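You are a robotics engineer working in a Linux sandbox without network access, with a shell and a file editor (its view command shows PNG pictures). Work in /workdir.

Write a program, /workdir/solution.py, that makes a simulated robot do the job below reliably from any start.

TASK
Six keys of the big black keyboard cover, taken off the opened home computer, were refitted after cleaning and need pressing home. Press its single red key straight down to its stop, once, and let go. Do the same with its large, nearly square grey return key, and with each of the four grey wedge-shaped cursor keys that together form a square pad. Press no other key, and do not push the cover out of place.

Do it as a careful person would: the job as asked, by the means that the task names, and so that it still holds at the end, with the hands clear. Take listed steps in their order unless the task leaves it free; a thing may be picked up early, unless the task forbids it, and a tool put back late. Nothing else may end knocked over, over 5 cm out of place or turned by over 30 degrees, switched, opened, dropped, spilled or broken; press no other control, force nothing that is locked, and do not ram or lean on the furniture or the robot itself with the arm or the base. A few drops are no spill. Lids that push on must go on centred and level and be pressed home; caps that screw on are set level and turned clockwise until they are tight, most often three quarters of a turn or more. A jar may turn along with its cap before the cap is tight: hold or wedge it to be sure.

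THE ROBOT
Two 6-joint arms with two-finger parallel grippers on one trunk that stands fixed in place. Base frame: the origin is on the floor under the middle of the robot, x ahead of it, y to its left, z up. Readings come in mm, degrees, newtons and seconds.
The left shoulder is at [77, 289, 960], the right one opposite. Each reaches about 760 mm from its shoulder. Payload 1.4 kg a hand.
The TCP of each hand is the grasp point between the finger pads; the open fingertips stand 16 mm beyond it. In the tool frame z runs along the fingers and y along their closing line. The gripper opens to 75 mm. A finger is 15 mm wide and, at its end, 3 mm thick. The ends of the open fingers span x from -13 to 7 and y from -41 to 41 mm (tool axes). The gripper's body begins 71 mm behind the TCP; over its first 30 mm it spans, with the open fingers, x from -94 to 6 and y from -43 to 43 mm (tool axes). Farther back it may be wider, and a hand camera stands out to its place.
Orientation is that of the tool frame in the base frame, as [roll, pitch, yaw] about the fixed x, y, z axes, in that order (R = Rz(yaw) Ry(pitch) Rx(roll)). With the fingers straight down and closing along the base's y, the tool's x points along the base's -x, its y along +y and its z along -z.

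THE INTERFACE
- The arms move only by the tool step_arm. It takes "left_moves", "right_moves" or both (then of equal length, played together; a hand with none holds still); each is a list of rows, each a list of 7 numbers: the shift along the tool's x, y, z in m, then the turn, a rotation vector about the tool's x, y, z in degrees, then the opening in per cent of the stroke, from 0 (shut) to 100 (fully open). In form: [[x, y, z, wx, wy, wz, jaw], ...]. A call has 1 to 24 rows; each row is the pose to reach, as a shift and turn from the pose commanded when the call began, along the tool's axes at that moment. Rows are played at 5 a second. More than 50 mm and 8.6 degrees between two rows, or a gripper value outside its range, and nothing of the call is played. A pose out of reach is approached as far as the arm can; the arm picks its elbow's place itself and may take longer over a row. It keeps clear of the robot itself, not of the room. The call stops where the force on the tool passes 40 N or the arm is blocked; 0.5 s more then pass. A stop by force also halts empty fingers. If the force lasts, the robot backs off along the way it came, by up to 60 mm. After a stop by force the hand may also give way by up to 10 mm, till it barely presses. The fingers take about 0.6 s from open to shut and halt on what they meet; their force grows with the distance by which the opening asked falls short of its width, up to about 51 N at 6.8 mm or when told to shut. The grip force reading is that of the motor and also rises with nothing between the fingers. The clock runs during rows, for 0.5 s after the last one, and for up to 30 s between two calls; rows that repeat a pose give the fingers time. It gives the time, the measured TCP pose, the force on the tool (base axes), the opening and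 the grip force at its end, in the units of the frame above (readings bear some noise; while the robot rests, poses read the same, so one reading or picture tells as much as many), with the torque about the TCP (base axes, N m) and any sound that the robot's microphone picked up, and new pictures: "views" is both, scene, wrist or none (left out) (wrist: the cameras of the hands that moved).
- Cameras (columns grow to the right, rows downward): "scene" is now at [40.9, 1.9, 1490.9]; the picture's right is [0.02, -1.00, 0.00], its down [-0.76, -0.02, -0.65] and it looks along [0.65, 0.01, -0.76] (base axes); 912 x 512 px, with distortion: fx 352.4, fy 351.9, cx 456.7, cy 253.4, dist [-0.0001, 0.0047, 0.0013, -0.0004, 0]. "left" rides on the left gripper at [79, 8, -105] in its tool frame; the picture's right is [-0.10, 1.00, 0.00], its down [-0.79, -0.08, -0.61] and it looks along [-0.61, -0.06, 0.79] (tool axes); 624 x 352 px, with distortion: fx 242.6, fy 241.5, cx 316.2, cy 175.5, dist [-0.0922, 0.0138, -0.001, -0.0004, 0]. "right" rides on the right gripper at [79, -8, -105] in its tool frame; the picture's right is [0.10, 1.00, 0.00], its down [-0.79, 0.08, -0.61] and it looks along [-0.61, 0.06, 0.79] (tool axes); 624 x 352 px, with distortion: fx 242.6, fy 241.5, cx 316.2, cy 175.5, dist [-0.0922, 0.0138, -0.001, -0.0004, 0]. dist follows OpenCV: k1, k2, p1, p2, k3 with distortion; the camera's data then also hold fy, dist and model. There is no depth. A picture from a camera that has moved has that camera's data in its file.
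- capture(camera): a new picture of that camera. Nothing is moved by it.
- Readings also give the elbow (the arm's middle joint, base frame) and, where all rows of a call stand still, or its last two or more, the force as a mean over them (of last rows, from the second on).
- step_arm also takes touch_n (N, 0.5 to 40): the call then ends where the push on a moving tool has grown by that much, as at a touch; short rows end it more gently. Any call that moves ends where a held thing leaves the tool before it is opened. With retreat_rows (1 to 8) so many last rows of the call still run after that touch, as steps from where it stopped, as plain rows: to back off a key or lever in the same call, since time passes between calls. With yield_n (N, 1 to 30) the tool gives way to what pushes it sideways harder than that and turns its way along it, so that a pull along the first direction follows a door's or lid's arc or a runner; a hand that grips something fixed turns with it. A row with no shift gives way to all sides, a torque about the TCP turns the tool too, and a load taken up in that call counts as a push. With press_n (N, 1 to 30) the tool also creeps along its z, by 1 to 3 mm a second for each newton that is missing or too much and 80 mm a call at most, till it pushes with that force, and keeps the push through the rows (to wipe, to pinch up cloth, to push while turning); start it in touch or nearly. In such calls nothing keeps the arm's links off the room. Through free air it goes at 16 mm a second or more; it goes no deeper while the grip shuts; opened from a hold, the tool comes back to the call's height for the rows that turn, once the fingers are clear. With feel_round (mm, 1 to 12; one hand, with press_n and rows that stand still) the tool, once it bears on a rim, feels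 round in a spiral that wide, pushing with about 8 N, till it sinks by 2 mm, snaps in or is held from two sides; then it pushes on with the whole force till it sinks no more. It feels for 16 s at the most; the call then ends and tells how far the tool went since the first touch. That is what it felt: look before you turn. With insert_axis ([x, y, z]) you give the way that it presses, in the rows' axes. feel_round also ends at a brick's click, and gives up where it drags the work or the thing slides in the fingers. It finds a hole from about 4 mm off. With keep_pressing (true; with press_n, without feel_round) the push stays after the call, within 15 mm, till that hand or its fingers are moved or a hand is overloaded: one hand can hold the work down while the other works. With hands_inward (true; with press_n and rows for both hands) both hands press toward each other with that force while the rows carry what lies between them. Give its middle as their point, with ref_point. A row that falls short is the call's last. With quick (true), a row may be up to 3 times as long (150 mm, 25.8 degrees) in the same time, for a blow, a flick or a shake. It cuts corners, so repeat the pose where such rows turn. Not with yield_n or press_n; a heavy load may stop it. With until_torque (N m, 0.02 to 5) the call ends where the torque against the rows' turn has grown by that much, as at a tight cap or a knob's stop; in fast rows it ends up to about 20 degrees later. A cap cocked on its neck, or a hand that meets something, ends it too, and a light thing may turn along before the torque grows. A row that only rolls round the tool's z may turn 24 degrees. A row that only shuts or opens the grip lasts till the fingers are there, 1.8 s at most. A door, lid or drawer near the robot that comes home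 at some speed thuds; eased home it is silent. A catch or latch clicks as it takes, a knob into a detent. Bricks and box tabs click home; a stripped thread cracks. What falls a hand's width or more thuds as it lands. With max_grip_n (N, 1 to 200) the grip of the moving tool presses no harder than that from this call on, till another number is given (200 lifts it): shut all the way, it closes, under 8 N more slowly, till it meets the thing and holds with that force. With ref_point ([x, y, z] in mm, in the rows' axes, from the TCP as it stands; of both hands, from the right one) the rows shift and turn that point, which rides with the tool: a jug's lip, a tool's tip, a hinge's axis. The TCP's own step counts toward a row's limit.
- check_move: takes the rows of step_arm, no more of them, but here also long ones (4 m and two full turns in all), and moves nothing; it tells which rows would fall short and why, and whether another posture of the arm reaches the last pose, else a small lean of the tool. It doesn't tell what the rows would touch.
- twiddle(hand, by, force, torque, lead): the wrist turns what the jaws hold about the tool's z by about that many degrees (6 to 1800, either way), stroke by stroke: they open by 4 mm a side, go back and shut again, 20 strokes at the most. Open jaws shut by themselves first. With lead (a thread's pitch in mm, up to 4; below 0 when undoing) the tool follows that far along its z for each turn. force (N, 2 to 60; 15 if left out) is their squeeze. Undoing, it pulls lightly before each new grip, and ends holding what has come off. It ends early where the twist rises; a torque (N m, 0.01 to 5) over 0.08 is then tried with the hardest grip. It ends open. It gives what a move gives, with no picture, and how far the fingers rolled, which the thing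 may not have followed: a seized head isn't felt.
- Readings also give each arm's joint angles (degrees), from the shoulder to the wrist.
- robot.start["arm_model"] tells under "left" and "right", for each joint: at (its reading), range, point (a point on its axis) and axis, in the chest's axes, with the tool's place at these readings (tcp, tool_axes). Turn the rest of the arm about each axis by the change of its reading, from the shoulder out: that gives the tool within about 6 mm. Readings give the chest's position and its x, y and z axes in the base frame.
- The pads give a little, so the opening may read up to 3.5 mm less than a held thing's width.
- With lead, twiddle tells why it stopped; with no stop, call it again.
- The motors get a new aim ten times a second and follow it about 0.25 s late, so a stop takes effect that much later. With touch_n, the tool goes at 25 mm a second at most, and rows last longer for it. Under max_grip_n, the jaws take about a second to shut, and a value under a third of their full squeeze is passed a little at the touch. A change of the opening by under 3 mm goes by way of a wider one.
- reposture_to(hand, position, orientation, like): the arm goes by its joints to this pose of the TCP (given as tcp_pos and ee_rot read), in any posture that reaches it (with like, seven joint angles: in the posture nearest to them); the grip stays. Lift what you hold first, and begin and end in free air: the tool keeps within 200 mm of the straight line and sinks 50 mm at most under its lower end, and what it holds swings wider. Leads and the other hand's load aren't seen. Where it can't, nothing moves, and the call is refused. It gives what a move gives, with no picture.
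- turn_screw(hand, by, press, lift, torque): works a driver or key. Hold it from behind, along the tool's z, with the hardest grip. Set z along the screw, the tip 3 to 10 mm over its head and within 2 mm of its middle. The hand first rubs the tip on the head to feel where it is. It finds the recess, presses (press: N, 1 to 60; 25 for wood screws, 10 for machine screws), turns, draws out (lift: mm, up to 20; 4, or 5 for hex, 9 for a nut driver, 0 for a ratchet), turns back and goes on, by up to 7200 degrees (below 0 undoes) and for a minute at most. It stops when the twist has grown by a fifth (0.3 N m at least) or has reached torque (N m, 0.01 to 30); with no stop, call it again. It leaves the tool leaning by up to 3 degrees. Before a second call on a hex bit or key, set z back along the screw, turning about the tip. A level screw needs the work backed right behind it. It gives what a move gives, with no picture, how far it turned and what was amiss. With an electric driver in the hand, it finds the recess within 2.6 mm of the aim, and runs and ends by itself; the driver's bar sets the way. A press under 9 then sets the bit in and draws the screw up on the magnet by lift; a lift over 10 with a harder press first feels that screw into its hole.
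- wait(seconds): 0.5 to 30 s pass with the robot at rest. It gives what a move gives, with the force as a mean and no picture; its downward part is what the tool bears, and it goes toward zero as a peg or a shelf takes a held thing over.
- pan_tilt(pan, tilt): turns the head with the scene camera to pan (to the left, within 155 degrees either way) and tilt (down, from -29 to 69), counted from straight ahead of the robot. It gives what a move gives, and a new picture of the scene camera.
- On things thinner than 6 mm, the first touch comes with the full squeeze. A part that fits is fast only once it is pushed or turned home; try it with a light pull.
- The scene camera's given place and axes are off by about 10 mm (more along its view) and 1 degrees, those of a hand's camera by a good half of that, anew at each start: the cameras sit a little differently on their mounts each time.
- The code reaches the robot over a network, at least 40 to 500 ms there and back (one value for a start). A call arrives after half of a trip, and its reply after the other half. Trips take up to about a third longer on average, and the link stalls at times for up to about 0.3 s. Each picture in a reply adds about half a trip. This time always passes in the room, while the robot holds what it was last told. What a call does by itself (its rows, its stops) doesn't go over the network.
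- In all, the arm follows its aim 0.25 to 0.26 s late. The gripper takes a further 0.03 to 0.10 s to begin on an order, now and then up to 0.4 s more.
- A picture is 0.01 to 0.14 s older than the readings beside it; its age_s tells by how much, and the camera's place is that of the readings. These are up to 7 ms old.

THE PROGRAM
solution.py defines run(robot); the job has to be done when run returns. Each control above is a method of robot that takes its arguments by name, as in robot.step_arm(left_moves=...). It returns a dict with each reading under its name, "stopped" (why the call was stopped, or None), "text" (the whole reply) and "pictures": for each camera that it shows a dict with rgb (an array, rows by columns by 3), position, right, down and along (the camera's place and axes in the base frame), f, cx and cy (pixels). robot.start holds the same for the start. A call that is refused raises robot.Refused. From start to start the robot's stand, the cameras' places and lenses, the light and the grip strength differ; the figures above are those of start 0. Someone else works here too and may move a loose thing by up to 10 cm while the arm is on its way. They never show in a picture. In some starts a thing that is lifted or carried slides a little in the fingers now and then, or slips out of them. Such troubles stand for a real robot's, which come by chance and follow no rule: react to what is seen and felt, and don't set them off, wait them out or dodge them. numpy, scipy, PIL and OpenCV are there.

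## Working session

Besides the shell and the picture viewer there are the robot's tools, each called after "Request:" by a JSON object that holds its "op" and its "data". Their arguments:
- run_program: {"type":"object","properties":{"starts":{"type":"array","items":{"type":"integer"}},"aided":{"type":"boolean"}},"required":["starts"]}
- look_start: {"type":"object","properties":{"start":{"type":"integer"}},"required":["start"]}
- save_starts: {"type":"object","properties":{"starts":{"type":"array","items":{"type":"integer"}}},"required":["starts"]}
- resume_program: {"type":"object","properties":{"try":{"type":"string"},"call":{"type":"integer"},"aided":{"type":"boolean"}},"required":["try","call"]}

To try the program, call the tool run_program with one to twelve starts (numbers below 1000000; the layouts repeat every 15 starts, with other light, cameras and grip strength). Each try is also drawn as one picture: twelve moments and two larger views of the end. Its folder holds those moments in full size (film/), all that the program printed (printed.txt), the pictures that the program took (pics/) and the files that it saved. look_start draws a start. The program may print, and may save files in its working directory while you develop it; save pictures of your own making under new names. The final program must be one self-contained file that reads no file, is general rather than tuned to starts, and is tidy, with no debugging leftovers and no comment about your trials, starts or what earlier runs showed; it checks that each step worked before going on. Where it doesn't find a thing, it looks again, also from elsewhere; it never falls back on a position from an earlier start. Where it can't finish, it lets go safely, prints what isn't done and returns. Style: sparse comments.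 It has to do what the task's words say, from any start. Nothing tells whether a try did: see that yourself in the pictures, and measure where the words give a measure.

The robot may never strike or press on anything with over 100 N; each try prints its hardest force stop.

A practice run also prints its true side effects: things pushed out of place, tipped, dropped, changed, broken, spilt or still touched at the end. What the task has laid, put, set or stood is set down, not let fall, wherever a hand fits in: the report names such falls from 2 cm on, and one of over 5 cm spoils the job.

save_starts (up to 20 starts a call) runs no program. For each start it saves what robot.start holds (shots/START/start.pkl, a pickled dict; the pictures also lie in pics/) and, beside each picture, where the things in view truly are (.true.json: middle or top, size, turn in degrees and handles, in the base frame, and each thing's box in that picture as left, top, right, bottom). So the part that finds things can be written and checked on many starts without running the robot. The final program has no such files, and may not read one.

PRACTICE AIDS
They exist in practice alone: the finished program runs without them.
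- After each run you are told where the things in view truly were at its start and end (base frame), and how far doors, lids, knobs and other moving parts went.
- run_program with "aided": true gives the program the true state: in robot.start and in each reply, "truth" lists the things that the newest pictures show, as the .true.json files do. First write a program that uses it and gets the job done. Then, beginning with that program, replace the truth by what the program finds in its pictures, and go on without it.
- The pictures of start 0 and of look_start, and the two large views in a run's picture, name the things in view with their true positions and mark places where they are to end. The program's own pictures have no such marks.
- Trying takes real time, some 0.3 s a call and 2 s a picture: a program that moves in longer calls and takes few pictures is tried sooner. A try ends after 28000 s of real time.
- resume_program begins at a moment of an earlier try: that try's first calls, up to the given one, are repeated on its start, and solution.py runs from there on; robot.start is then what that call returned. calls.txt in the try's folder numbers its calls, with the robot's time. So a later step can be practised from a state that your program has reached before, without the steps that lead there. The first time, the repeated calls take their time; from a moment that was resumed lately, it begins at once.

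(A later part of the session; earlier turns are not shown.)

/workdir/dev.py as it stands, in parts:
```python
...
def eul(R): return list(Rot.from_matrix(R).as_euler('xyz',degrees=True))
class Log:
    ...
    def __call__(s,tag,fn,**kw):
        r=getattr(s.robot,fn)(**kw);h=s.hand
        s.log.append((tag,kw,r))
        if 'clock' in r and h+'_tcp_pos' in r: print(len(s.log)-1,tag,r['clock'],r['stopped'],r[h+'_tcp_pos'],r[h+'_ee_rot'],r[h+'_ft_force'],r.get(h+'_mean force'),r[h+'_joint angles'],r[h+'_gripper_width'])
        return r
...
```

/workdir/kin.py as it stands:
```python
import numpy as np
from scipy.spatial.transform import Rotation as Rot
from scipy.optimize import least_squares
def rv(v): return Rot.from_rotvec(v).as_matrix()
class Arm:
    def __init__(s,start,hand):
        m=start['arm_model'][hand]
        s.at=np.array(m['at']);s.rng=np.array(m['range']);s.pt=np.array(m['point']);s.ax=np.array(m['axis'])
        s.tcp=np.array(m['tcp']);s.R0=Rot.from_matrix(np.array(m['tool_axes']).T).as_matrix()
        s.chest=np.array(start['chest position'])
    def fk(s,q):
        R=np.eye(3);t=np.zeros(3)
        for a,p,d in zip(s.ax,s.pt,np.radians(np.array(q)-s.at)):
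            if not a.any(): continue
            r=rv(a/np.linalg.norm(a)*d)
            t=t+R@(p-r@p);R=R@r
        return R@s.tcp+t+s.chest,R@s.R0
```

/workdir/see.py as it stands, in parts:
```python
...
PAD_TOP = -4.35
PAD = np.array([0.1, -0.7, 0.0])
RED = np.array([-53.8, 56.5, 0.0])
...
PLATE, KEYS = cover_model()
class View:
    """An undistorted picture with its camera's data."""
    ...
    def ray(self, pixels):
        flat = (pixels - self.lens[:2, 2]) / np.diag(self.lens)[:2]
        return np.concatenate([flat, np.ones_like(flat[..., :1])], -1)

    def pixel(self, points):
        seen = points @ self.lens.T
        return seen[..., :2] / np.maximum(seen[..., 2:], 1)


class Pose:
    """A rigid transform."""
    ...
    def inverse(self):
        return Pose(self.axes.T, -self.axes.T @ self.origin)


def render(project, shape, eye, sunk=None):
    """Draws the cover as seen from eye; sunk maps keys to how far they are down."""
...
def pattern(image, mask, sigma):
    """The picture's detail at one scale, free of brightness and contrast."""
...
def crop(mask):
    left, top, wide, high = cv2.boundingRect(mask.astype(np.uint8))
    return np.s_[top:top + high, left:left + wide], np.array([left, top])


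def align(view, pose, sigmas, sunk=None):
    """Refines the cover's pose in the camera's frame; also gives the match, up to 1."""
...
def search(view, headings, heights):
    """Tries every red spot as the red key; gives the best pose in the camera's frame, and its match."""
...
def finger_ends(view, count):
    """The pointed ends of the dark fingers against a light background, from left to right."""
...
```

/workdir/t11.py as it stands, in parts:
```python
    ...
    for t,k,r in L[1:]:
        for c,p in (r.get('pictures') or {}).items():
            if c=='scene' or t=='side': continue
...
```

```bash
cd /workdir; cat > ctl.py <<'E'
import pickle
from see import *
from dev import Arm, eul, least_squares
np.set_printoptions(precision=1,suppress=True,linewidth=220)
TARGETS={'red':RED,'return':np.array([-62.8,-8,0]),'cursor up':PAD+[0,21.5,PAD_TOP],'cursor right':PAD+[21,0,PAD_TOP],'cursor down':PAD+[0,-21.5,PAD_TOP],'cursor left':PAD+[-21,0,PAD_TOP]}
class Rec:
    def __init__(s,robot): s.robot=robot;s.start=robot.start;s.Refused=robot.Refused;s.log=[('start',{},robot.start)];s.notes=[]
    def __getattr__(s,fn):
        def call(**kw):
            r=getattr(s.robot,fn)(**kw);s.log.append((fn,kw,r));return r
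        return call
    def save(s): pickle.dump((s.log,s.notes),open('log.pkl','wb'))
class Hand:
    def __init__(s,robot,side):
        s.robot=robot;s.side=side;s.A=Arm(robot.start,side);s.hidden=None;s.jaw=0
    def posture(s,q):
        p,R=s.A.fk(q);s.r=s.robot.reposture_to(hand=s.side,position=list(p),orientation=eul(R),like=list(q));s.aim=Pose(R,p)
    def move(s,goal,n,hold=2,look=True,**kw):
        d=s.aim.axes.T@(goal.origin-s.aim.origin)/1000;w=Rotation.from_matrix(s.aim.axes.T@goal.axes).as_rotvec(degrees=True)
        rows=[[*map(float,d*min(1,(i+1)/n)),*map(float,w*min(1,(i+1)/n)),s.jaw] for i in range(n+hold)]
        s.r=s.robot.step_arm(**{s.side+'_moves':rows},views='wrist' if look else 'none',**kw);s.aim=goal
        if look: s.view=View(s.r['pictures'][s.side],s.hidden)
    def shift(s,d,n,**kw): s.move(Pose(s.aim.axes,s.aim.origin+d),n,**kw)
    def plan(s,P,n,j7,j4=38):
        def f(x):
            p,R=s.A.fk([x[0],x[1],0,x[2],x[3],x[4],j7]);return np.r_[p+16*R[:,2]-P,(R[:,2]-n)*3]
        x=least_squares(f,[30,40,100,40,90],bounds=([-148,-88,j4,-88,2],[173,118,170,80,178])).x
        return [x[0],x[1],0,x[2],x[3],x[4],j7]
    def pose(s,q): p,R=s.A.fk(q);return Pose(R,p)
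    def read(s): return Pose(Rotation.from_euler('xyz',s.r[s.side+'_ee_rot'],degrees=True).as_matrix(),s.r[s.side+'_tcp_pos'])
    def calibrate(s):
        s.posture([15,0,0,100,-10,90,0])
        s.jaw=100;s.move(s.aim,1);a,b=s.view.ray(np.array(finger_ends(s.view,2)));depth=(s.r[s.side+'_gripper_width']+3.5)/np.linalg.norm(a-b)
        s.jaw=0;s.move(s.aim,1);e,=finger_ends(s.view,1)
        s.tool=s.view.axes.T@s.read().axes
        s.apex=s.view.ray(e)*depth;s.tip=s.apex-4.5*s.tool[:,0];print('apex',e,depth)
        m=np.zeros(s.view.grey.shape,'u1');cv2.fillPoly(m,[np.int32(np.array([[-7,-5],[7,-5],[35,35],[95,110],[150,135],[150,300],[-170,300],[-170,135],[-100,120],[-40,35]])+e)],1);s.hidden=m>0
    def camera(s): return Pose(s.view.axes,s.view.position)
    def track(s,sunk=None):
        P,sc=align(s.view,s.camera().inverse()@s.board,[4,3,3,2,2,1.5,1,1,1],sunk)
        s.P=P;s.sc=sc;s.board=s.camera()@P;s.at=P.inverse()(s.tip)
        assert sc>.6,sc
def depth_of(view,P,name):
    pts=np.vstack([f for f,_ in KEYS[name]]);m=np.zeros(view.grey.shape,'u1')
    cv2.fillConvexPoly(m,cv2.convexHull(np.int32(view.pixel(P(pts)))),1);m=(cv2.dilate(m,np.ones((5,5)))>0)&view.free
    big=(cv2.dilate(m.astype('u1'),np.ones((31,31)))>0)&view.free
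    box,corner=crop(big);I=pattern(view.grey[box],big[box],1);ds=np.arange(-2,7,.25);sc=[]
    for d in ds:
        T=pattern(render(lambda x:view.pixel(P(x))-corner,I.shape,P.inverse().origin,{name:d}),big[box],1.17)
        sc.append(np.corrcoef(T[m[box]],I[m[box]])[0,1])
    return ds[np.argmax(sc)],max(sc)
def setup(robot,side='right',j7=-105):
    for h,y in(('left',450),('right',-450)): robot.reposture_to(hand=h,position=[270,y,1020],orientation=[180,0,180])
    V=View(robot.pan_tilt(pan=0,tilt=52)['pictures']['scene'])
    P,sc=search(V,np.radians(np.arange(-72,-20,6)),np.arange(760,860,40));B=Pose(V.axes,V.position)@P;print('scene',sc,B.origin)
    H=Hand(robot,side);H.calibrate();n=-B.axes[:,2]
    H.posture(H.plan(B(np.array([-30,20,130])),n,j7))
    H.move(H.pose(H.plan(B(np.array([-30,20,60])),n,j7)),5)
    P,sc=search(H.view,np.radians(np.arange(-65,-24,5)),np.arange(770,850,10));H.board=H.camera()@P;H.track();print('hand',sc,H.board.origin,H.at)
    return H
def show(H,tag,name):
    h=H.side;r=H.r;e=H.at-TARGETS[name];Rb=H.board.axes
    d=depth_of(H.view,H.P,name)
    H.robot.notes.append((len(H.robot.log)-1,tag,name,H.P,H.tip,H.apex,H.tool,H.aim,H.board))
    print(len(H.robot.log)-1,tag,r['stopped'],'tip',e,'lag',Rb.T@(H.read().origin-H.aim.origin),'F',Rb.T@r.get(h+'_mean force',r[h+'_ft_force']),np.array(r[h+'_joint angles'])[[0,1,3,4,5]],'key %.2f (%.2f) m %.2f'%(*d,H.sc),r.get('sound') or '')
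E
cat > solution.py <<'E'
import sys; sys.path.insert(0,'/workdir')
from ctl import *
def run(robot):
    robot=Rec(robot)
    try:
        H=setup(robot)
        for name in('return','red','cursor up'):
            T=TARGETS[name];B=H.board;n=-B.axes[:,2]
            R=H.pose(H.plan(B(T-[0,0,10]),n,-105)).axes
            tip_tool=H.read().inverse()(H.camera()(H.tip))
            print(name,'tip in tool',tip_tool,'tool z in board',H.P.axes.T@H.tool[:,2]*100,B.axes.T@R[:,2]*100)
            H.move(Pose(R,B(T+[0,0,45])-R@tip_tool),5);H.track();show(H,'high',name)
            for h in(25,12):
                H.shift(H.board.axes@(T+[0,0,h]-H.at),3);H.track();show(H,'hover',name)
            for i in range(11):
                e=T-H.at
                H.shift(H.board.axes@(np.array([e[0],e[1],-4]) if e[2]<-3 else np.array([0,0,-4])),2);H.track();show(H,'down',name)
                if (H.board.axes.T@(H.read().origin-H.aim.origin))[2]>30: break
            for i in range(5):
                H.shift(H.board.axes[:,2]*15,2);H.track();show(H,'up',name)
    finally: robot.save()
E
```

```text
(no output)
```

Request:
{"op": "run_program", "data": {"starts": [2], "aided": true}}

```text
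start 2: the program ran to its end; ended at 146 s after 61 calls; force stops 0; side effects: none; picture: runs/007_start2/film.png
truly, at the start (base frame, mm): computer second stop key middle [619.0, 37.0, 802.0], slid to -0.0 (shut 0.0, open 4.0); computer return key middle [569.0, -2.0, 790.0], slid to -0.0 (shut 0.0, open 4.0); computer cursor up key middle [635.0, -25.0, 793.0], slid to -0.0 (shut 0.0, open 4.0); computer cursor right key middle [635.0, -56.0, 789.0], slid to -0.0 (shut 0.0, open 4.0); computer cursor down key middle [604.0, -56.0, 785.0], slid to -0.0 (shut 0.0, open 4.0); computer cursor left key middle [604.0, -25.0, 789.0], slid to -0.0 (shut 0.0, open 4.0); game cartridge middle [362.0, 461.0, 758.0], turned -93.0 degrees; game cartridge middle [457.0, 463.0, 758.0], turned -92.0 degrees; video adapter cover middle [343.0, -371.0, 776.0], turned -37.0 degrees; computer function one key middle [430.0, 223.0, 802.0], slid to -0.0 (shut 0.0, open 4.0); desk mat middle [499.0, -150.0, 751.0], turned -90.0 degrees; computer tab key middle [388.0, 188.0, 791.0], slid to -0.0 (shut 0.0, open 4.0); computer esc key middle [408.0, 195.0, 795.0], slid to -0.0 (shut 0.0, open 4.0); opened home computer middle [453.0, -290.0, 789.0], turned -37.0 degrees; computer ctrl key middle [375.0, 175.0, 788.0], slid to -0.0 (shut 0.0, open 4.0); computer space key middle [459.0, 40.0, 780.0], slid to -0.0 (shut 0.0, open 4.0)
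truly, at the end (base frame, mm): computer second stop key middle [622.0, 38.0, 802.0], slid to -0.0 (shut 0.0, open 4.0); computer return key middle [571.0, -1.0, 790.0], slid to -0.0 (shut 0.0, open 4.0); computer cursor up key middle [638.0, -23.0, 793.0], slid to -0.0 (shut 0.0, open 4.0); computer cursor right key middle [638.0, -54.0, 789.0], slid to -0.0 (shut 0.0, open 4.0); computer cursor down key middle [607.0, -54.0, 785.0], slid to -0.0 (shut 0.0, open 4.0); computer cursor left key middle [607.0, -24.0, 789.0], slid to -0.0 (shut 0.0, open 4.0); computer back key middle [597.0, 13.0, 795.0], slid to -0.0 (shut 0.0, open 4.0); computer tilde key middle [557.0, -26.0, 784.0], slid to -0.0 (shut 0.0, open 4.0); computer equals key middle [580.0, 30.0, 795.0], slid to -0.0 (shut 0.0, open 4.0); computer close-bracket key middle [559.0, 24.0, 791.0], slid to -0.0 (shut 0.0, open 4.0); computer select key middle [542.0, -38.0, 780.0], slid to -0.0 (shut 0.0, open 4.0); computer del key middle [601.0, 58.0, 802.0], slid to -0.0 (shut 0.0, open 4.0); computer backslash key middle [546.0, 11.0, 788.0], slid to -0.0 (shut 0.0, open 4.0); computer minus key middle [567.0, 43.0, 795.0], slid to -0.0 (shut 0.0, open 4.0); computer shift key middle [534.0, -4.0, 784.0], slid to -0.0 (shut 0.0, open 4.0); computer graph key middle [525.0, -21.0, 780.0], slid to -0.0 (shut 0.0, open 4.0)
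truly, parts that move: computer second stop key slides from 0 (shut) to 4 (open) mm: -0 at the start, -0 to 3.5 on the way, -0 at the end; computer return key slides from 0 (shut) to 4 (open) mm: -0 at the start, -0 to 3.5 on the way, -0 at the end; computer cursor up key slides from 0 (shut) to 4 (open) mm: -0 at the start, -0 to 3.5 on the way, -0 at the end; computer cursor right key slides from 0 (shut) to 4 (open) mm: -0 at the start, -0 to -0 on the way, -0 at the end; computer cursor down key slides from 0 (shut) to 4 (open) mm: -0 at the start, -0 to -0 on the way, -0 at the end; computer cursor left key slides from 0 (shut) to 4 (open) mm: -0 at the start, -0 to -0 on the way, -0 at the end; computer function one key slides from 0 (shut) to 4 (open) mm: -0 at the start, -0 to -0 on the way, -0 at the end; computer tab key slides from 0 (shut) to 4 (open) mm: -0 at the start, -0 to -0 on the way, -0 at the end
3.3 65.1 42.4 44.1 85.7] key 0.75 (0.80) m 0.92 
cursor up tip in tool [-1.7 -3.9 13.1] tool z in board [  6.5  30.1 -95.1] [  7.5  24.6 -96.6]
43 high None tip [-0.9 -2.4 36.5] lag [-0.3 -1.4 -6.1] F [ 0.8  4.1 -1.6] [27.1 65.4 40.6 49.6 84.2] key 0.25 (0.96) m 0.88 
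44 hover None tip [ 0.9  3.5 37.9] lag [0.1 2.  6.1] F [-3.2 -9.8  1.8] [27.2 66.7 37.9 50.2 84.3] key -0.25 (0.96) m 0.89 
45 hover None tip [ 1.2  1.4 15.5] lag [0.8 3.7 9. ] F [0.  0.4 2. ] [27.3 68.  40.8 45.9 84.3] key 0.00 (0.94) m 0.87 
46 down None tip [ 0.3 -2.   8.4] lag [1.2 2.  6.4] F [1.4 3.7 0.4] [27.4 68.  42.3 44.7 84.3] key 0.25 (0.95) m 0.86 
47 down None tip [ 0.  -3.4  2.2] lag [ 1.1 -0.9  4. ] F [ -3.4 -10.2   2.6] [27.4 68.9 41.6 44.9 84.3] key 0.25 (0.96) m 0.86 
48 down None tip [ 0.5 -2.3  0.8] lag [1.4 0.2 6.5] F [-2.8 -9.   2.7] [27.5 69.5 41.  44.8 84.3] key 0.50 (0.96) m 0.85 
49 down None tip [ 1.5 -0.6 -0.3] lag [1.7 1.6 7.9] F [-0.6 -2.2  2. ] [27.5 70.2 40.1 44.8 84.3] key 1.25 (0.96) m 0.84 
50 down None tip [ 1.7 -0.5 -0.4] lag [ 1.6  1.6 11. ] F [-1.  -4.1  3.3] [27.5 70.3 40.1 44.6 84.3] key 1.25 (0.95) m 0.83 
51 down None tip [ 1.8 -0.4 -0.3] lag [ 1.7  1.9 14.6] F [ -3.7 -11.9   4.8] [27.5 70.7 39.3 45.1 84.4] key 1.25 (0.94) m 0.83 
52 down None tip [ 1.9 -0.2 -0.4] lag [ 1.8  2.  18.4] F [-2.3 -7.2  5.5] [27.6 71.  38.7 45.5 84.5] key 1.00 (0.94) m 0.83 
53 down None tip [ 1.9 -0.2 -0.4] lag [ 1.6  2.2 22.2] F [-1.3 -2.9  6.4] [27.6 71.  38.8 45.3 84.6] key 1.00 (0.94) m 0.84 
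54 down None tip [ 1.9 -0.2 -0.4] lag [ 1.8  2.5 25.9] F [ -4.3 -11.4   8.7] [27.7 71.2 38.5 45.4 84.7] key 1.00 (0.94) m 0.84 
55 down None tip [ 1.9 -0.2 -0.5] lag [ 1.8  2.7 29.7] F [ -4.4 -11.3   9.5] [27.7 71.3 38.3 45.4 84.8] key 1.25 (0.93) m 0.84 
56 down None tip [ 1.9 -0.2 -0.5] lag [ 1.8  2.9 33.4] F [-2.1 -5.3 10.2] [27.7 71.3 38.5 45.2 84.9] key 1.25 (0.93) m 0.84 
57 up None tip [ 1.9 -0.2 -0.3] lag [ 2.3  3.  19.2] F [0.9 3.3 5.2] [27.7 71.1 38.8 45.  84.9] key 1.00 (0.93) m 0.83 
58 up None tip [ 2.  -0.2 -0.1] lag [2.8 2.8 5.3] F [ 3.3  9.7 -0. ] [27.6 70.6 39.7 44.4 84.9] key 1.25 (0.93) m 0.83 
59 up None tip [ 0.1 -4.3  0.3] lag [ 1.6 -1.1 -6.9] F [ 1.5  3.7 -2.5] [27.6 69.7 40.5 45.2 84.9] key 0.75 (0.96) m 0.85 
60 up None tip [-1.1 -5.8 11.6] lag [ 1.  -3.  -9.8] F [ 2.   5.9 -2.9] [27.5 68.3 40.5 47.2 84.8] key 0.25 (0.95) m 0.87 
61 up None tip [-2.1 -6.5 25.9] lag [  0.5  -4.1 -10. ] F [ 0.7  3.1 -2.4] [27.4 66.5 40.5 49.2 84.8] key 0.00 (0.96) m 0.87
```

```bash
cd /workdir; cat runs/007_start2/printed.txt | cut -c1-200
```

```text
scene 0.9055738076513271 [612.5 -50.8 805.7]
apex [309.  156.5] 140.63979975499436
hand 0.9410293009446894 [618.3 -36.5 794.1] [-29.4  12.1  83.8]
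return tip in tool [-1.8 -4.4 13.3] tool z in board [ 10.6  16.3 -98.1] [  1.5   6.2 -99.8]
9 high None tip [ 2.7  3.8 53.2] lag [1.8 3.7 7.3] F [-0.2 -0.8  1.1] [32.5 62.8 38.5 64.3 85.3] key -0.25 (0.94) m 0.93 
10 hover None tip [-0.  -1.3 27.6] lag [2.4 2.7 9.6] F [1.1 2.2 1.2] [32.9 62.5 44.9 58.1 85.3] key -0.25 (0.91) m 0.91 
11 hover None tip [-1.  -5.2  6.9] lag [ 2.2 -1.9  4.7] F [-1.6 -8.6  2.3] [33.  65.  44.5 57.  85.3] key 0.00 (0.86) m 0.89 
12 down None tip [0.3 3.4 3.4] lag [2.6 1.4 5.2] F [ -1.8 -10.    2.1] [33.  67.8 39.6 58.3 85.3] key 0.25 (0.82) m 0.89 
13 down None tip [ 0.2  3.2 -2.2] lag [3.  4.1 4.2] F [ 2.3  7.4 -0.4] [33.1 67.6 41.4 56.4 85.3] key 4.75 (0.90) m 0.88 
14 down None tip [ 0.2  3.2 -2.3] lag [2.9 4.1 7.9] F [1.9 7.1 2. ] [33.1 67.6 41.5 56.3 85.3] key 4.75 (0.90) m 0.88 
15 down None tip [ 0.2  3.2 -2.3] lag [ 2.9  4.2 11.7] F [1.5 5.  1.8] [33.1 67.6 41.5 56.2 85.3] key 4.75 (0.90) m 0.88 
16 down None tip [ 0.2  3.2 -2.3] lag [ 2.9  4.4 15.2] F [ 0.2 -0.5  3.7] [33.1 67.6 41.5 56.2 85.3] key 4.75 (0.90) m 0.87 
17 down None tip [ 0.2  3.2 -2.3] lag [ 2.7  4.4 19. ] F [-0.5 -3.9  5.5] [33.1 67.7 41.5 56.2 85.4] key 4.75 (0.90) m 0.88 
18 down None tip [ 0.2  3.1 -2.4] lag [ 2.8  4.5 22.5] F [ -2.  -10.3   7.5] [33.2 68.  40.9 56.5 85.4] key 4.50 (0.90) m 0.88 
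19 down None tip [ 0.2  3.1 -2.4] lag [ 2.7  4.5 26.3] F [-1.5 -7.7  8. ] [33.2 68.  40.9 56.5 85.5] key 4.50 (0.90) m 0.88 
20 down None tip [ 0.2  3.1 -2.4] lag [ 2.8  4.7 30. ] F [ -2.3 -10.2   8.9] [33.2 68.3 40.3 56.9 85.5] key 4.50 (0.90) m 0.88 
21 up None tip [ 0.2  3.1 -2.3] lag [ 3.2  4.7 15.9] F [1.6 6.2 3.9] [33.2 68.2 40.5 56.8 85.6] key 4.75 (0.90) m 0.88 
22 up None tip [ 0.2  3.1 -2.2] lag [3.6 4.6 1.9] F [ 2.4  9.3 -1. ] [33.1 67.6 41.4 56.1 85.6] key 4.50 (0.90) m 0.88 
23 up None tip [-1.6 -4.7  1.8] lag [ 2.8 -2.7 -8.7] F [ 2.5 10.1 -3.1] [33.  66.7 42.1 58.  85.5] key 0.00 (0.85) m 0.88 
24 up None tip [-2.4 -5.7 15.9] lag [ 1.9 -3.9 -9.6] F [ 1.   4.4 -2.3] [32.9 65.  42.2 59.9 85.5] key -0.25 (0.90) m 0.90 
25 up None tip [-3.3 -7.5 29. ] lag [  1.   -5.8 -11.5] F [-0.5 -0.7 -2.6] [32.9 63.7 41.8 62.1 85.5] key -0.25 (0.93) m 0.91 
red tip in tool [-1.7 -4.1 12.9] tool z in board [  0.7   3.6 -99.9] [  5.5  31.4 -94.8]
26 high None tip [-0.1  1.4 52. ] lag [-1.   1.2  6.3] F [-2.  -9.   2.1] [32.9 64.2 39.6 47.2 85.2] key 0.50 (0.87) m 0.93 
27 hover None tip [ 1.1  1.5 28.2] lag [-0.3  3.2 10.7] F [-0.4  0.6  1.8] [33.  66.1 41.1 43.3 85.2] key 0.75 (0.74) m 0.92 
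28 hover None tip [ 1.4 -0.5 10.7] lag [0.9 2.9 9.4] F [-0.2 -0.8  1.4] [33.1 67.6 42.2 40.8 85.2] key 0.75 (0.60) m 0.90 
29 down None tip [ 1.4 -1.   6.5] lag [2.  2.3 8.7] F [-0.6 -4.   1.9] [33.2 68.  42.4 40.3 85.2] key 1.00 (0.58) m 0.90 
30 down None tip [ 0.1 -2.7  0.9] lag [2.1 0.  7.2] F [-1.4 -9.   2.5] [33.3 68.7 42.2 40.1 85.3] key 1.75 (0.57) m 0.89 
31 down None tip [ 0.4 -1.2 -0.5] lag [2.5 1.  8.7] F [0.5 0.  2.1] [33.4 68.9 42.3 39.4 85.4] key 3.25 (0.65) m 0.88 
32 down None tip [ 0.5 -0.4 -1.1] lag [ 2.5  1.7 12.5] F [ -2.2 -10.6   4.1] [33.4 69.3 41.8 39.5 85.4] key 5.00 (0.69) m 0.88 
33 down None tip [ 0.5 -0.3 -1.4] lag [ 2.5  1.9 16.1] F [-1.3 -5.8  4.7] [33.4 69.3 41.8 39.4 85.4] key 5.00 (0.69) m 0.88 
34 down None tip [ 0.8  0.7 -1.3] lag [ 2.6  3.2 19.7] F [ -2.5 -11.    5.5] [33.5 69.8 40.9 39.7 85.7] key 5.75 (0.69) m 0.89 
35 down None tip [ 1.2  2.2 -1.3] lag [ 3.   4.5 23.2] F [-2.6 -9.8  7.4] [33.6 70.4 39.9 40.  85.9] key 6.50 (0.72) m 0.89 
36 down None tip [ 1.2  2.2 -1.4] lag [ 2.9  4.8 27.1] F [-1.6 -6.2  7.6] [33.6 70.5 39.6 40.1 86.1] key 6.50 (0.73) m 0.89 
37 down None tip [ 1.2  2.2 -1.5] lag [ 3.2  4.9 30.8] F [-2.6 -9.8  9.5] [33.6 70.6 39.5 40.1 86.2] key 6.50 (0.74) m 0.89 
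38 up None tip [ 1.2  2.2 -1.3] lag [ 3.4  5.1 16.7] F [1.4 6.9 3.1] [33.6 70.1 40.5 39.3 86.2] key 6.50 (0.72) m 0.89 
39 up None tip [ 1.2  2.3 -1.1] lag [3.9 4.9 2.7] F [ 1.7  7.3 -1.1] [33.6 69.9 40.8 39.2 86.2] key 6.00 (0.73) m 0.89 
40 up None tip [-0.8 -4.4  1.9] lag [ 2.7 -1.3 -8.4] F [ 1.4  6.4 -2.4] [33.5 68.5 42.3 40.4 86.1] key 0.75 (0.59) m 0.89 
41 up None tip [-2.5 -6.4 12.4] lag [  1.9  -3.6 -12.2] F [ 0.5  3.  -3.1] [33.4 67.1 42.3 42.5 85.8] key 0.50 (0.69) m 0.90 
42 up None tip [-3.3 -4.8 29.1] lag [  1.1  -2.4 -10.5] F [ 1.3  5.9 -2.9] [33.3 65.1 42.4 44.1 85.7] key 0.75 (0.80) m 0.92 
cursor up tip in tool [-1.7 -3.9 13.1] tool z in board [  6.5  30.1 -95.1] [  7.5  24.6 -96.6]
43 high None tip [-0.9 -2.4 36.5] lag [-0.3 -1.4 -6.1] F [ 0.8  4.1 -1.6] [27.1 65.4 40.6 49.6 84.2] key 0.25 (0.96) m 0.88 
44 hover None tip [ 0.9  3.5 37.9] lag [0.1 2.  6.1] F [-3.2 -9.8  1.8] [27.2 66.7 37.9 50.2 84.3] key -0.25 (0.96) m 0.89 
45 hover None tip [ 1.2  1.4 15.5] lag [0.8 3.7 9. ] F [0.  0.4 2. ] [27.3 68.  40.8 45.9 84.3] key 0.00 (0.94) m 0.87 
46 down None tip [ 0.3 -2.   8.4] lag [1.2 2.  6.4] F [1.4 3.7 0.4] [27.4 68.  42.3 44.7 84.3] key 0.25 (0.95) m 0.86 
47 down None tip [ 0.  -3.4  2.2] lag [ 1.1 -0.9  4. ] F [ -3.4 -10.2   2.6] [27.4 68.9 41.6 44.9 84.3] key 0.25 (0.96) m 0.86 
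48 down None tip [ 0.5 -2.3  0.8] lag [1.4 0.2 6.5] F [-2.8 -9.   2.7] [27.5 69.5 41.  44.8 84.3] key 0.50 (0.96) m 0.85 
49 down None tip [ 1.5 -0.6 -0.3] lag [1.7 1.6 7.9] F [-0.6 -2.2  2. ] [27.5 70.2 40.1 44.8 84.3] key 1.25 (0.96) m 0.84 
50 down None tip [ 1.7 -0.5 -0.4] lag [ 1.6  1.6 11. ] F [-1.  -4.1  3.3] [27.5 70.3 40.1 44.6 84.3] key 1.25 (0.95) m 0.83 
51 down None tip [ 1.8 -0.4 -0.3] lag [ 1.7  1.9 14.6] F [ -3.7 -11.9   4.8] [27.5 70.7 39.3 45.1 84.4] key 1.25 (0.94) m 0.83 
52 down None tip [ 1.9 -0.2 -0.4] lag [ 1.8  2.  18.4] F [-2.3 -7.2  5.5] [27.6 71.  38.7 45.5 84.5] key 1.00 (0.94) m 0.83 
53 down None tip [ 1.9 -0.2 -0.4] lag [ 1.6  2.2 22.2] F [-1.3 -2.9  6.4] [27.6 71.  38.8 45.3 84.6] key 1.00 (0.94) m 0.84 
54 down None tip [ 1.9 -0.2 -0.4] lag [ 1.8  2.5 25.9] F [ -4.3 -11.4   8.7] [27.7 71.2 38.5 45.4 84.7] key 1.00 (0.94) m 0.84 
55 down None tip [ 1.9 -0.2 -0.5] lag [ 1.8  2.7 29.7] F [ -4.4 -11.3   9.5] [27.7 71.3 38.3 45.4 84.8] key 1.25 (0.93) m 0.84 
56 down None tip [ 1.9 -0.2 -0.5] lag [ 1.8  2.9 33.4] F [-2.1 -5.3 10.2] [27.7 71.3 38.5 45.2 84.9] key 1.25 (0.93) m 0.84 
57 up None tip [ 1.9 -0.2 -0.3] lag [ 2.3  3.  19.2] F [0.9 3.3 5.2] [27.7 71.1 38.8 45.  84.9] key 1.00 (0.93) m 0.83 
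58 up None tip [ 2.  -0.2 -0.1] lag [2.8 2.8 5.3] F [ 3.3  9.7 -0. ] [27.6 70.6 39.7 44.4 84.9] key 1.25 (0.93) m 0.83 
59 up None tip [ 0.1 -4.3  0.3] lag [ 1.6 -1.1 -6.9] F [ 1.5  3.7 -2.5] [27.6 69.7 40.5 45.2 84.9] key 0.75 (0.96) m 0.85 
60 up None tip [-1.1 -5.8 11.6] lag [ 1.  -3.  -9.8] F [ 2.   5.9 -2.9] [27.5 68.3 40.5 47.2 84.8] key 0.25 (0.95) m 0.87 
61 up None tip [-2.1 -6.5 25.9] lag [  0.5  -4.1 -10. ] F [ 0.7  3.1 -2.4] [27.4 66.5 40.5 49.2 84.8] key 0.00 (0.96) m 0.87 
```

View /workdir/runs/007_start2/film.png

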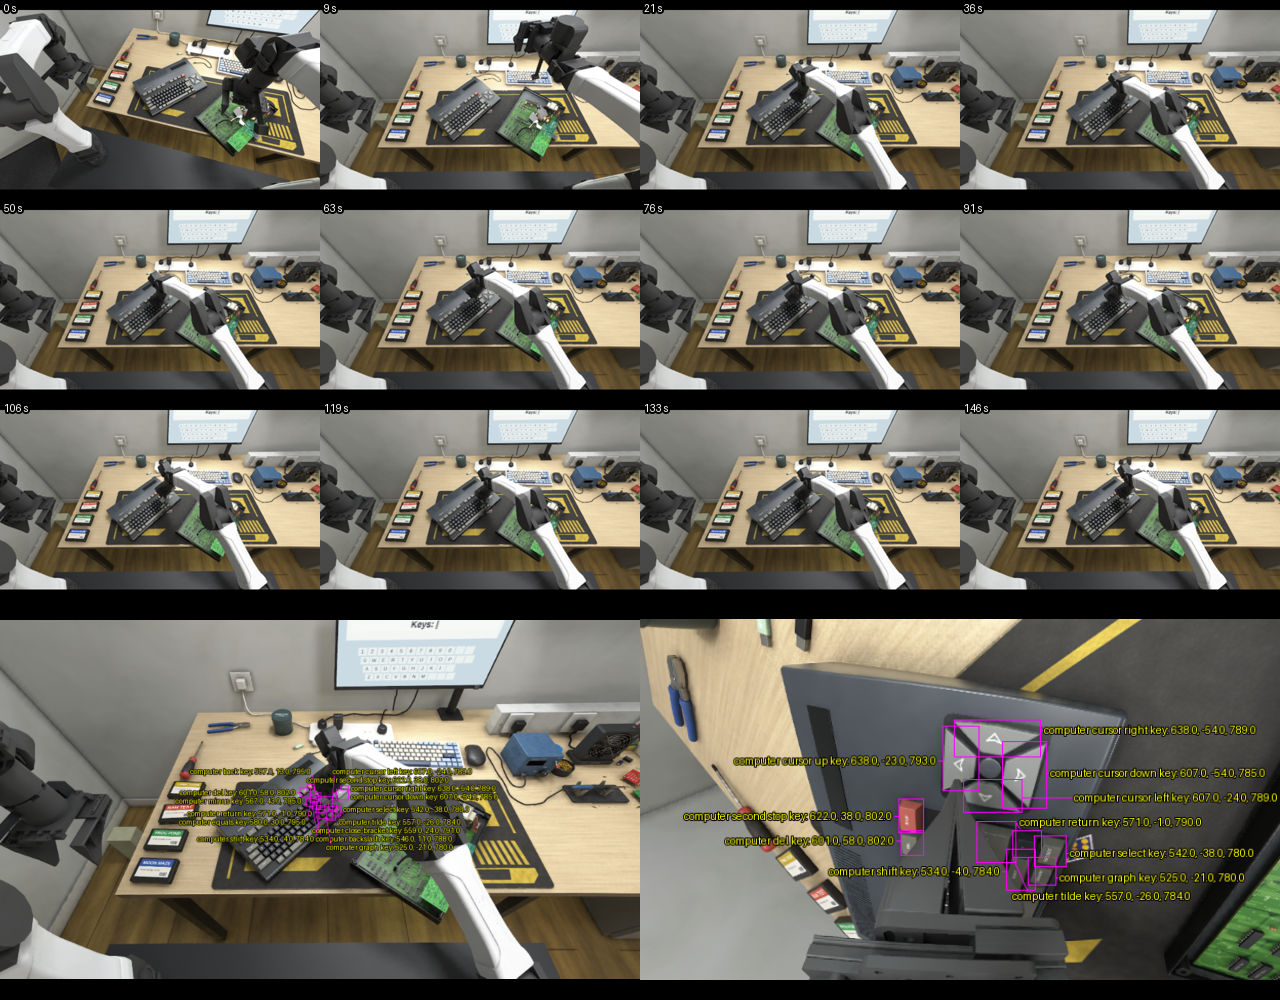

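```bash
cd /workdir; cat > t12.py <<'E'
import pickle,sys
from ctl import *
np.set_printoptions(precision=2)
L,notes=pickle.load(open(f'runs/{sys.argv[1]}/log.pkl','rb'));S=L[0][2]
h=sys.argv[2] if len(sys.argv)>2 else 'right'
A=Arm(S,h);idx=[0,1,3,4,5,6]
def ik(P,q0):
    def f(x):
        q=np.zeros(7);q[idx]=x;a,b=A.fk(q);return np.r_[a-P.origin,Rotation.from_matrix(b@P.axes.T).as_rotvec()*200]
    return least_squares(f,np.array(q0)[idx]).x
def Jac(q):
    p0,R0=A.fk(q);J=[]
    for i in idx:
        d=np.array(q,float);d[i]+=.01;p,R=A.fk(d);J.append(np.r_[(p-p0)/1000,Rotation.from_matrix(R@R0.T).as_rotvec()]/np.radians(.01))
    return np.array(J).T
last=None
for i,tag,name,P,tip,apex,tool,aim,board in notes:
    r=L[i][2];q=np.array(r[h+'_joint angles']);qc=ik(aim,q)
    F=np.r_[r.get(h+'_mean force',r[h+'_ft_force']),r[h+'_moment']]
    print(i,tag[:4].ljust(4),'dqc',(qc-(qc if last is None else last))[:4].round(1),'err',(q[idx]-qc)[:5].round(1),'tau',(Jac(q).T@F)[:4].round(1),'board',board(RED).round(1))
    last=qc
E
python t12.py 007_start2
cat > t13.py <<'E'
import pickle,sys
from ctl import *
L,notes=pickle.load(open(f'runs/{sys.argv[1]}/log.pkl','rb'));N={n[0]:n for n in notes};out=[]
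for i in map(int,sys.argv[2:]):
    _,tag,name,P,tip,apex,tool,aim,board=N[i];V=View(list(L[i][2]['pictures'].values())[0]);c=np.int32(V.pixel(apex));z=5
    o=c-[60,55];im=cv2.resize(V.rgb[o[1]:o[1]+90,o[0]:o[0]+120],None,fx=z,fy=z,interpolation=cv2.INTER_CUBIC)
    for k in KEYS.values():
        cv2.polylines(im,[np.int32(np.clip((V.pixel(P(k[4][0]))-o+.5)*z,-9999,9999))],True,(0,255,0),1)
    cv2.putText(im,str(i),(5,20),0,.7,(255,255,0),2);out.append(im)
while len(out)%3: out.append(out[0]*0)
cv2.imwrite('v/a.png',np.vstack([np.hstack(out[r*3:r*3+3]) for r in range(len(out)//3)])[...,::-1])
E
python t13.py 007_start2 11 12 14 29 33 37 46 47 52
```

```text
9 high dqc [0. 0. 0. 0.] err [-0.1  0.1 -1.7  0.8  0.4] tau [-0.1 -0.4 -0.1  0.2] board [618.9  40.4 806.7]
10 hove dqc [ 0.5  0.7  5.1 -5.8] err [-0.1 -0.9 -0.4  0.4  0.3] tau [-0.3 -1.1 -1.  -0.6] board [619.8  40.  806.6]
11 hove dqc [ 0.2  2.3 -1.  -1.3] err [-0.2 -0.6  0.2  0.6  0.2] tau [-0.5  1.   2.2  2.1] board [620.5  39.9 806.8]
12 down dqc [ 0.   2.8 -4.9  2.1] err [-0.3 -0.7  0.2 -0.2  0.2] tau [-0.5  1.4  2.5  2.4] board [620.6  39.8 806.9]
13 down dqc [-0.  -1.1  3.1 -2.1] err [-0.1  0.2 -1.1 -0.   0.2] tau [-0.1 -1.6 -2.2 -1.8] board [620.7  39.7 807. ]
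14 down dqc [ 0.   0.5 -0.1 -0.4] err [-0.2 -0.3 -0.9  0.3  0.2] tau [-0.1 -2.8 -2.7 -1.7] board [620.7  39.7 806.8]
15 down dqc [ 0.   0.5 -0.1 -0.4] err [-0.2 -0.9 -0.7  0.6  0.2] tau [-0.2 -2.2 -2.  -1.2] board [620.7  39.8 806.7]
16 down dqc [ 0.   0.5 -0.2 -0.4] err [-0.3 -1.4 -0.6  1.   0.2] tau [-0.3 -1.7 -0.8  0.1] board [620.8  39.9 806.3]
17 down dqc [ 0.   0.6 -0.2 -0.4] err [-0.3 -1.9 -0.4  1.3  0.3] tau [-0.5 -1.8 -0.2  0.9] board [620.8  40.  806. ]
18 down dqc [ 0.   0.6 -0.2 -0.3] err [-0.2 -2.1 -0.7  2.   0.3] tau [-0.7 -1.3  1.2  2.3] board [620.6  40.2 805.9]
19 down dqc [ 0.   0.6 -0.3 -0.3] err [-0.3 -2.7 -0.5  2.3  0.4] tau [-0.6 -2.3  0.2  1.7] board [620.7  40.4 805.8]
20 down dqc [ 0.   0.6 -0.3 -0.3] err [-0.3 -3.  -0.8  3.   0.4] tau [-0.5 -2.   0.9  2.4] board [621.   40.4 805.5]
21 up   dqc [-0.1 -2.1  0.9  1.3] err [-0.2 -0.9 -1.5  1.7  0.5] tau [-0.2 -3.5 -2.9 -1.5] board [621.   40.1 806.4]
22 up   dqc [-0.1 -2.   0.5  1.5] err [-0.1  0.4 -1.1 -0.5  0.5] tau [ 0.  -1.9 -2.7 -2.3] board [621.4  39.7 807.2]
23 up   dqc [-0.1 -1.8  0.1  1.7] err [-0.1  1.3 -0.5 -0.3  0.4] tau [ 0.2 -0.9 -2.4 -2.5] board [622.   38.7 807.4]
24 up   dqc [-0.1 -1.6 -0.3  1.9] err [-0.1  1.2 -0.1 -0.3  0.5] tau [ 0.1  0.1 -0.8 -1.1] board [622.   38.8 807.3]
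25 up   dqc [-0.1 -1.4 -0.7  2.1] err [ 0.1  1.2  0.2 -0.1  0.5] tau [0.3 1.4 0.8 0.2] board [622.   38.2 807.5]
26 high dqc [  0.    1.9  -0.8 -16.3] err [ 0.1 -0.1 -1.2  1.2  0.1] tau [-0.3  0.5  1.7  1.8] board [620.7  39.1 806.6]
27 hove dqc [ 0.2  2.3  1.6 -3.9] err [-0.  -0.5 -1.3  1.2 -0. ] tau [ 0.2 -1.2 -0.7 -0.2] board [621.3  39.4 807.7]
28 hove dqc [ 0.2  1.3  1.1 -2.4] err [-0.2 -0.4 -1.3  1.2 -0.1] tau [-0.1 -0.6 -0.2  0.1] board [621.4  39.8 807.9]
29 down dqc [ 0.2  0.6 -0.3 -0.3] err [-0.2 -0.5 -0.8  1.  -0.2] tau [-0.3 -0.1  0.6  0.8] board [621.2  40.4 807.7]
30 down dqc [ 0.2  0.8 -0.8 -0. ] err [-0.3 -0.7 -0.2  0.8 -0.2] tau [-0.7  0.9  2.   1.9] board [621.4  40.5 808. ]
31 down dqc [ 0.   0.6 -0.2 -0.4] err [-0.3 -1.   0.1  0.5 -0.1] tau [-0.4 -1.2 -0.7 -0.2] board [621.3  40.6 806.9]
32 down dqc [ 0.   0.6 -0.2 -0.3] err [-0.3 -1.2 -0.2  0.9 -0.1] tau [-0.5  0.4  2.   2.1] board [621.1  40.4 806.8]
33 down dqc [ 0.   0.6 -0.3 -0.3] err [-0.3 -1.8  0.1  1.1 -0.1] tau [-0.3 -1.2  0.3  1. ] board [621.2  40.5 806.8]
34 down dqc [ 0.   0.6 -0.3 -0.3] err [-0.3 -1.9 -0.5  1.7  0.1] tau [-0.4 -0.4  1.6  2.1] board [621.2  40.9 806.7]
35 down dqc [ 0.   0.6 -0.3 -0.3] err [-0.2 -1.9 -1.2  2.3  0.3] tau [-0.3 -2.   0.4  1.5] board [621.4  40.8 805.9]
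36 down dqc [ 0.   0.6 -0.4 -0.3] err [-0.2 -2.4 -1.1  2.7  0.5] tau [-0.4 -2.8 -0.5  0.9] board [621.6  41.2 806.2]
37 down dqc [ 0.   0.6 -0.4 -0.3] err [-0.3 -3.  -0.8  2.9  0.6] tau [-0.4 -3.  -0.1  1.5] board [622.  41. 806.]
38 up   dqc [-0.1 -2.3  1.3  1. ] err [-0.1 -1.1 -1.1  1.1  0.7] tau [ 0.1 -3.5 -3.  -1.8] board [622.3  40.8 806.6]
39 up   dqc [-0.1 -2.1  0.8  1.3] err [-0.   0.8 -1.7 -0.3  0.7] tau [ 0.2 -1.1 -1.8 -1.5] board [622.5  40.3 807.3]
40 up   dqc [-0.1 -1.9  0.4  1.5] err [ 0.   1.3 -0.6 -0.6  0.7] tau [ 0.2 -0.3 -1.2 -1.4] board [622.8  39.9 807.9]
41 up   dqc [-0.1 -1.8  0.1  1.7] err [ 0.   1.7 -0.7 -0.2  0.4] tau [ 0.3  1.   0.  -0.5] board [623.2  38.7 808.6]
42 up   dqc [-0.1 -1.6 -0.2  1.8] err [ 0.1  1.3 -0.4 -0.4  0.4] tau [ 0.2  0.3 -0.8 -1.2] board [622.9  38.4 808.4]
43 high dqc [-6.2  0.9 -2.1  5.4] err [ 0.   0.7 -0.1 -0.3  0.1] tau [ 0.5  0.  -0.7 -0.8] board [624.4  38.2 809.6]
44 hove dqc [ 0.1  2.4 -2.1 -0.2] err [ 0.  -0.4 -0.7  0.5  0.2] tau [-0.3  1.1  2.2  2.2] board [624.   38.4 808.9]
45 hove dqc [ 0.2  1.2  3.5 -4.8] err [-0.1 -0.3 -1.3  1.   0.1] tau [-0.1 -1.2 -0.7 -0.2] board [623.9  39.2 808.4]
46 down dqc [ 0.1 -0.2  1.4 -1.2] err [-0.1 -0.  -1.2  1.   0. ] tau [-0.1 -1.1 -1.3 -0.9] board [624.4  39.1 808.4]
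47 down dqc [ 0.1  1.3 -1.7  0.4] err [-0.2 -0.4 -0.2  0.8 -0. ] tau [-0.3  1.2  2.4  2.3] board [624.5  39.5 808.6]
48 down dqc [ 0.   0.5 -0.2 -0.4] err [-0.1 -0.4 -0.6  1.  -0. ] tau [-0.3  0.8  2.   2. ] board [624.1  39.7 808.5]
49 down dqc [ 0.   0.5 -0.2 -0.4] err [-0.2 -0.2 -1.3  1.4 -0. ] tau [-0.2 -0.6  0.1  0.4] board [623.9  40.4 807. ]
50 down dqc [ 0.   0.5 -0.2 -0.4] err [-0.2 -0.6 -1.2  1.6 -0. ] tau [-0.4 -0.7  0.3  0.8] board [623.7  40.9 805.6]
51 down dqc [ 0.   0.5 -0.2 -0.4] err [-0.2 -0.8 -1.8  2.4  0. ] tau [-0.5  0.1  2.   2.5] board [623.7  41.3 804.5]
52 down dqc [ 0.   0.5 -0.2 -0.4] err [-0.1 -1.  -2.3  3.2  0.1] tau [-0.4 -1.4  0.5  1.4] board [623.9  41.1 804.1]
53 down dqc [ 0.   0.5 -0.2 -0.4] err [-0.2 -1.6 -2.   3.4  0.2] tau [-0.1 -2.9 -1.1  0.3] board [623.8  41.3 804. ]
54 down dqc [ 0.   0.6 -0.2 -0.3] err [-0.1 -1.9 -2.   3.8  0.3] tau [-0.3 -2.2  0.7  2.2] board [623.9  41.6 803.5]
55 down dqc [ 0.   0.6 -0.2 -0.3] err [-0.1 -2.4 -2.   4.2  0.4] tau [-0.2 -2.7  0.4  2.1] board [624.2  41.7 803.4]
56 down dqc [ 0.   0.6 -0.3 -0.3] err [-0.1 -3.  -1.5  4.3  0.5] tau [-0.2 -4.5 -1.6  0.6] board [624.4  42.  803.3]
57 up   dqc [-0.1 -2.1  0.9  1.3] err [-0.1 -1.  -2.1  2.8  0.5] tau [ 0.1 -3.7 -2.6 -1.1] board [624.8  41.5 803.9]
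58 up   dqc [-0.1 -1.9  0.4  1.5] err [-0.1  0.4 -1.7  0.7  0.6] tau [ 0.1 -2.3 -2.8 -2.2] board [624.8  41.  804.9]
59 up   dqc [-0.1 -1.7  0.   1.7] err [ 0.   1.2 -0.9 -0.2  0.6] tau [ 0.   0.5 -0.4 -0.8] board [625.6  40.1 809. ]
60 up   dqc [-0.1 -1.7  0.   1.7] err [ 0.1  1.5 -0.9  0.1  0.6] tau [ 0.2  0.1 -1.  -1.3] board [625.7  39.4 809.8]
61 up   dqc [-0.1 -1.6 -0.3  1.8] err [ 0.1  1.3 -0.7  0.3  0.6] tau [ 0.3  0.6 -0.2 -0.6] board [625.8  39.  810.5]
```

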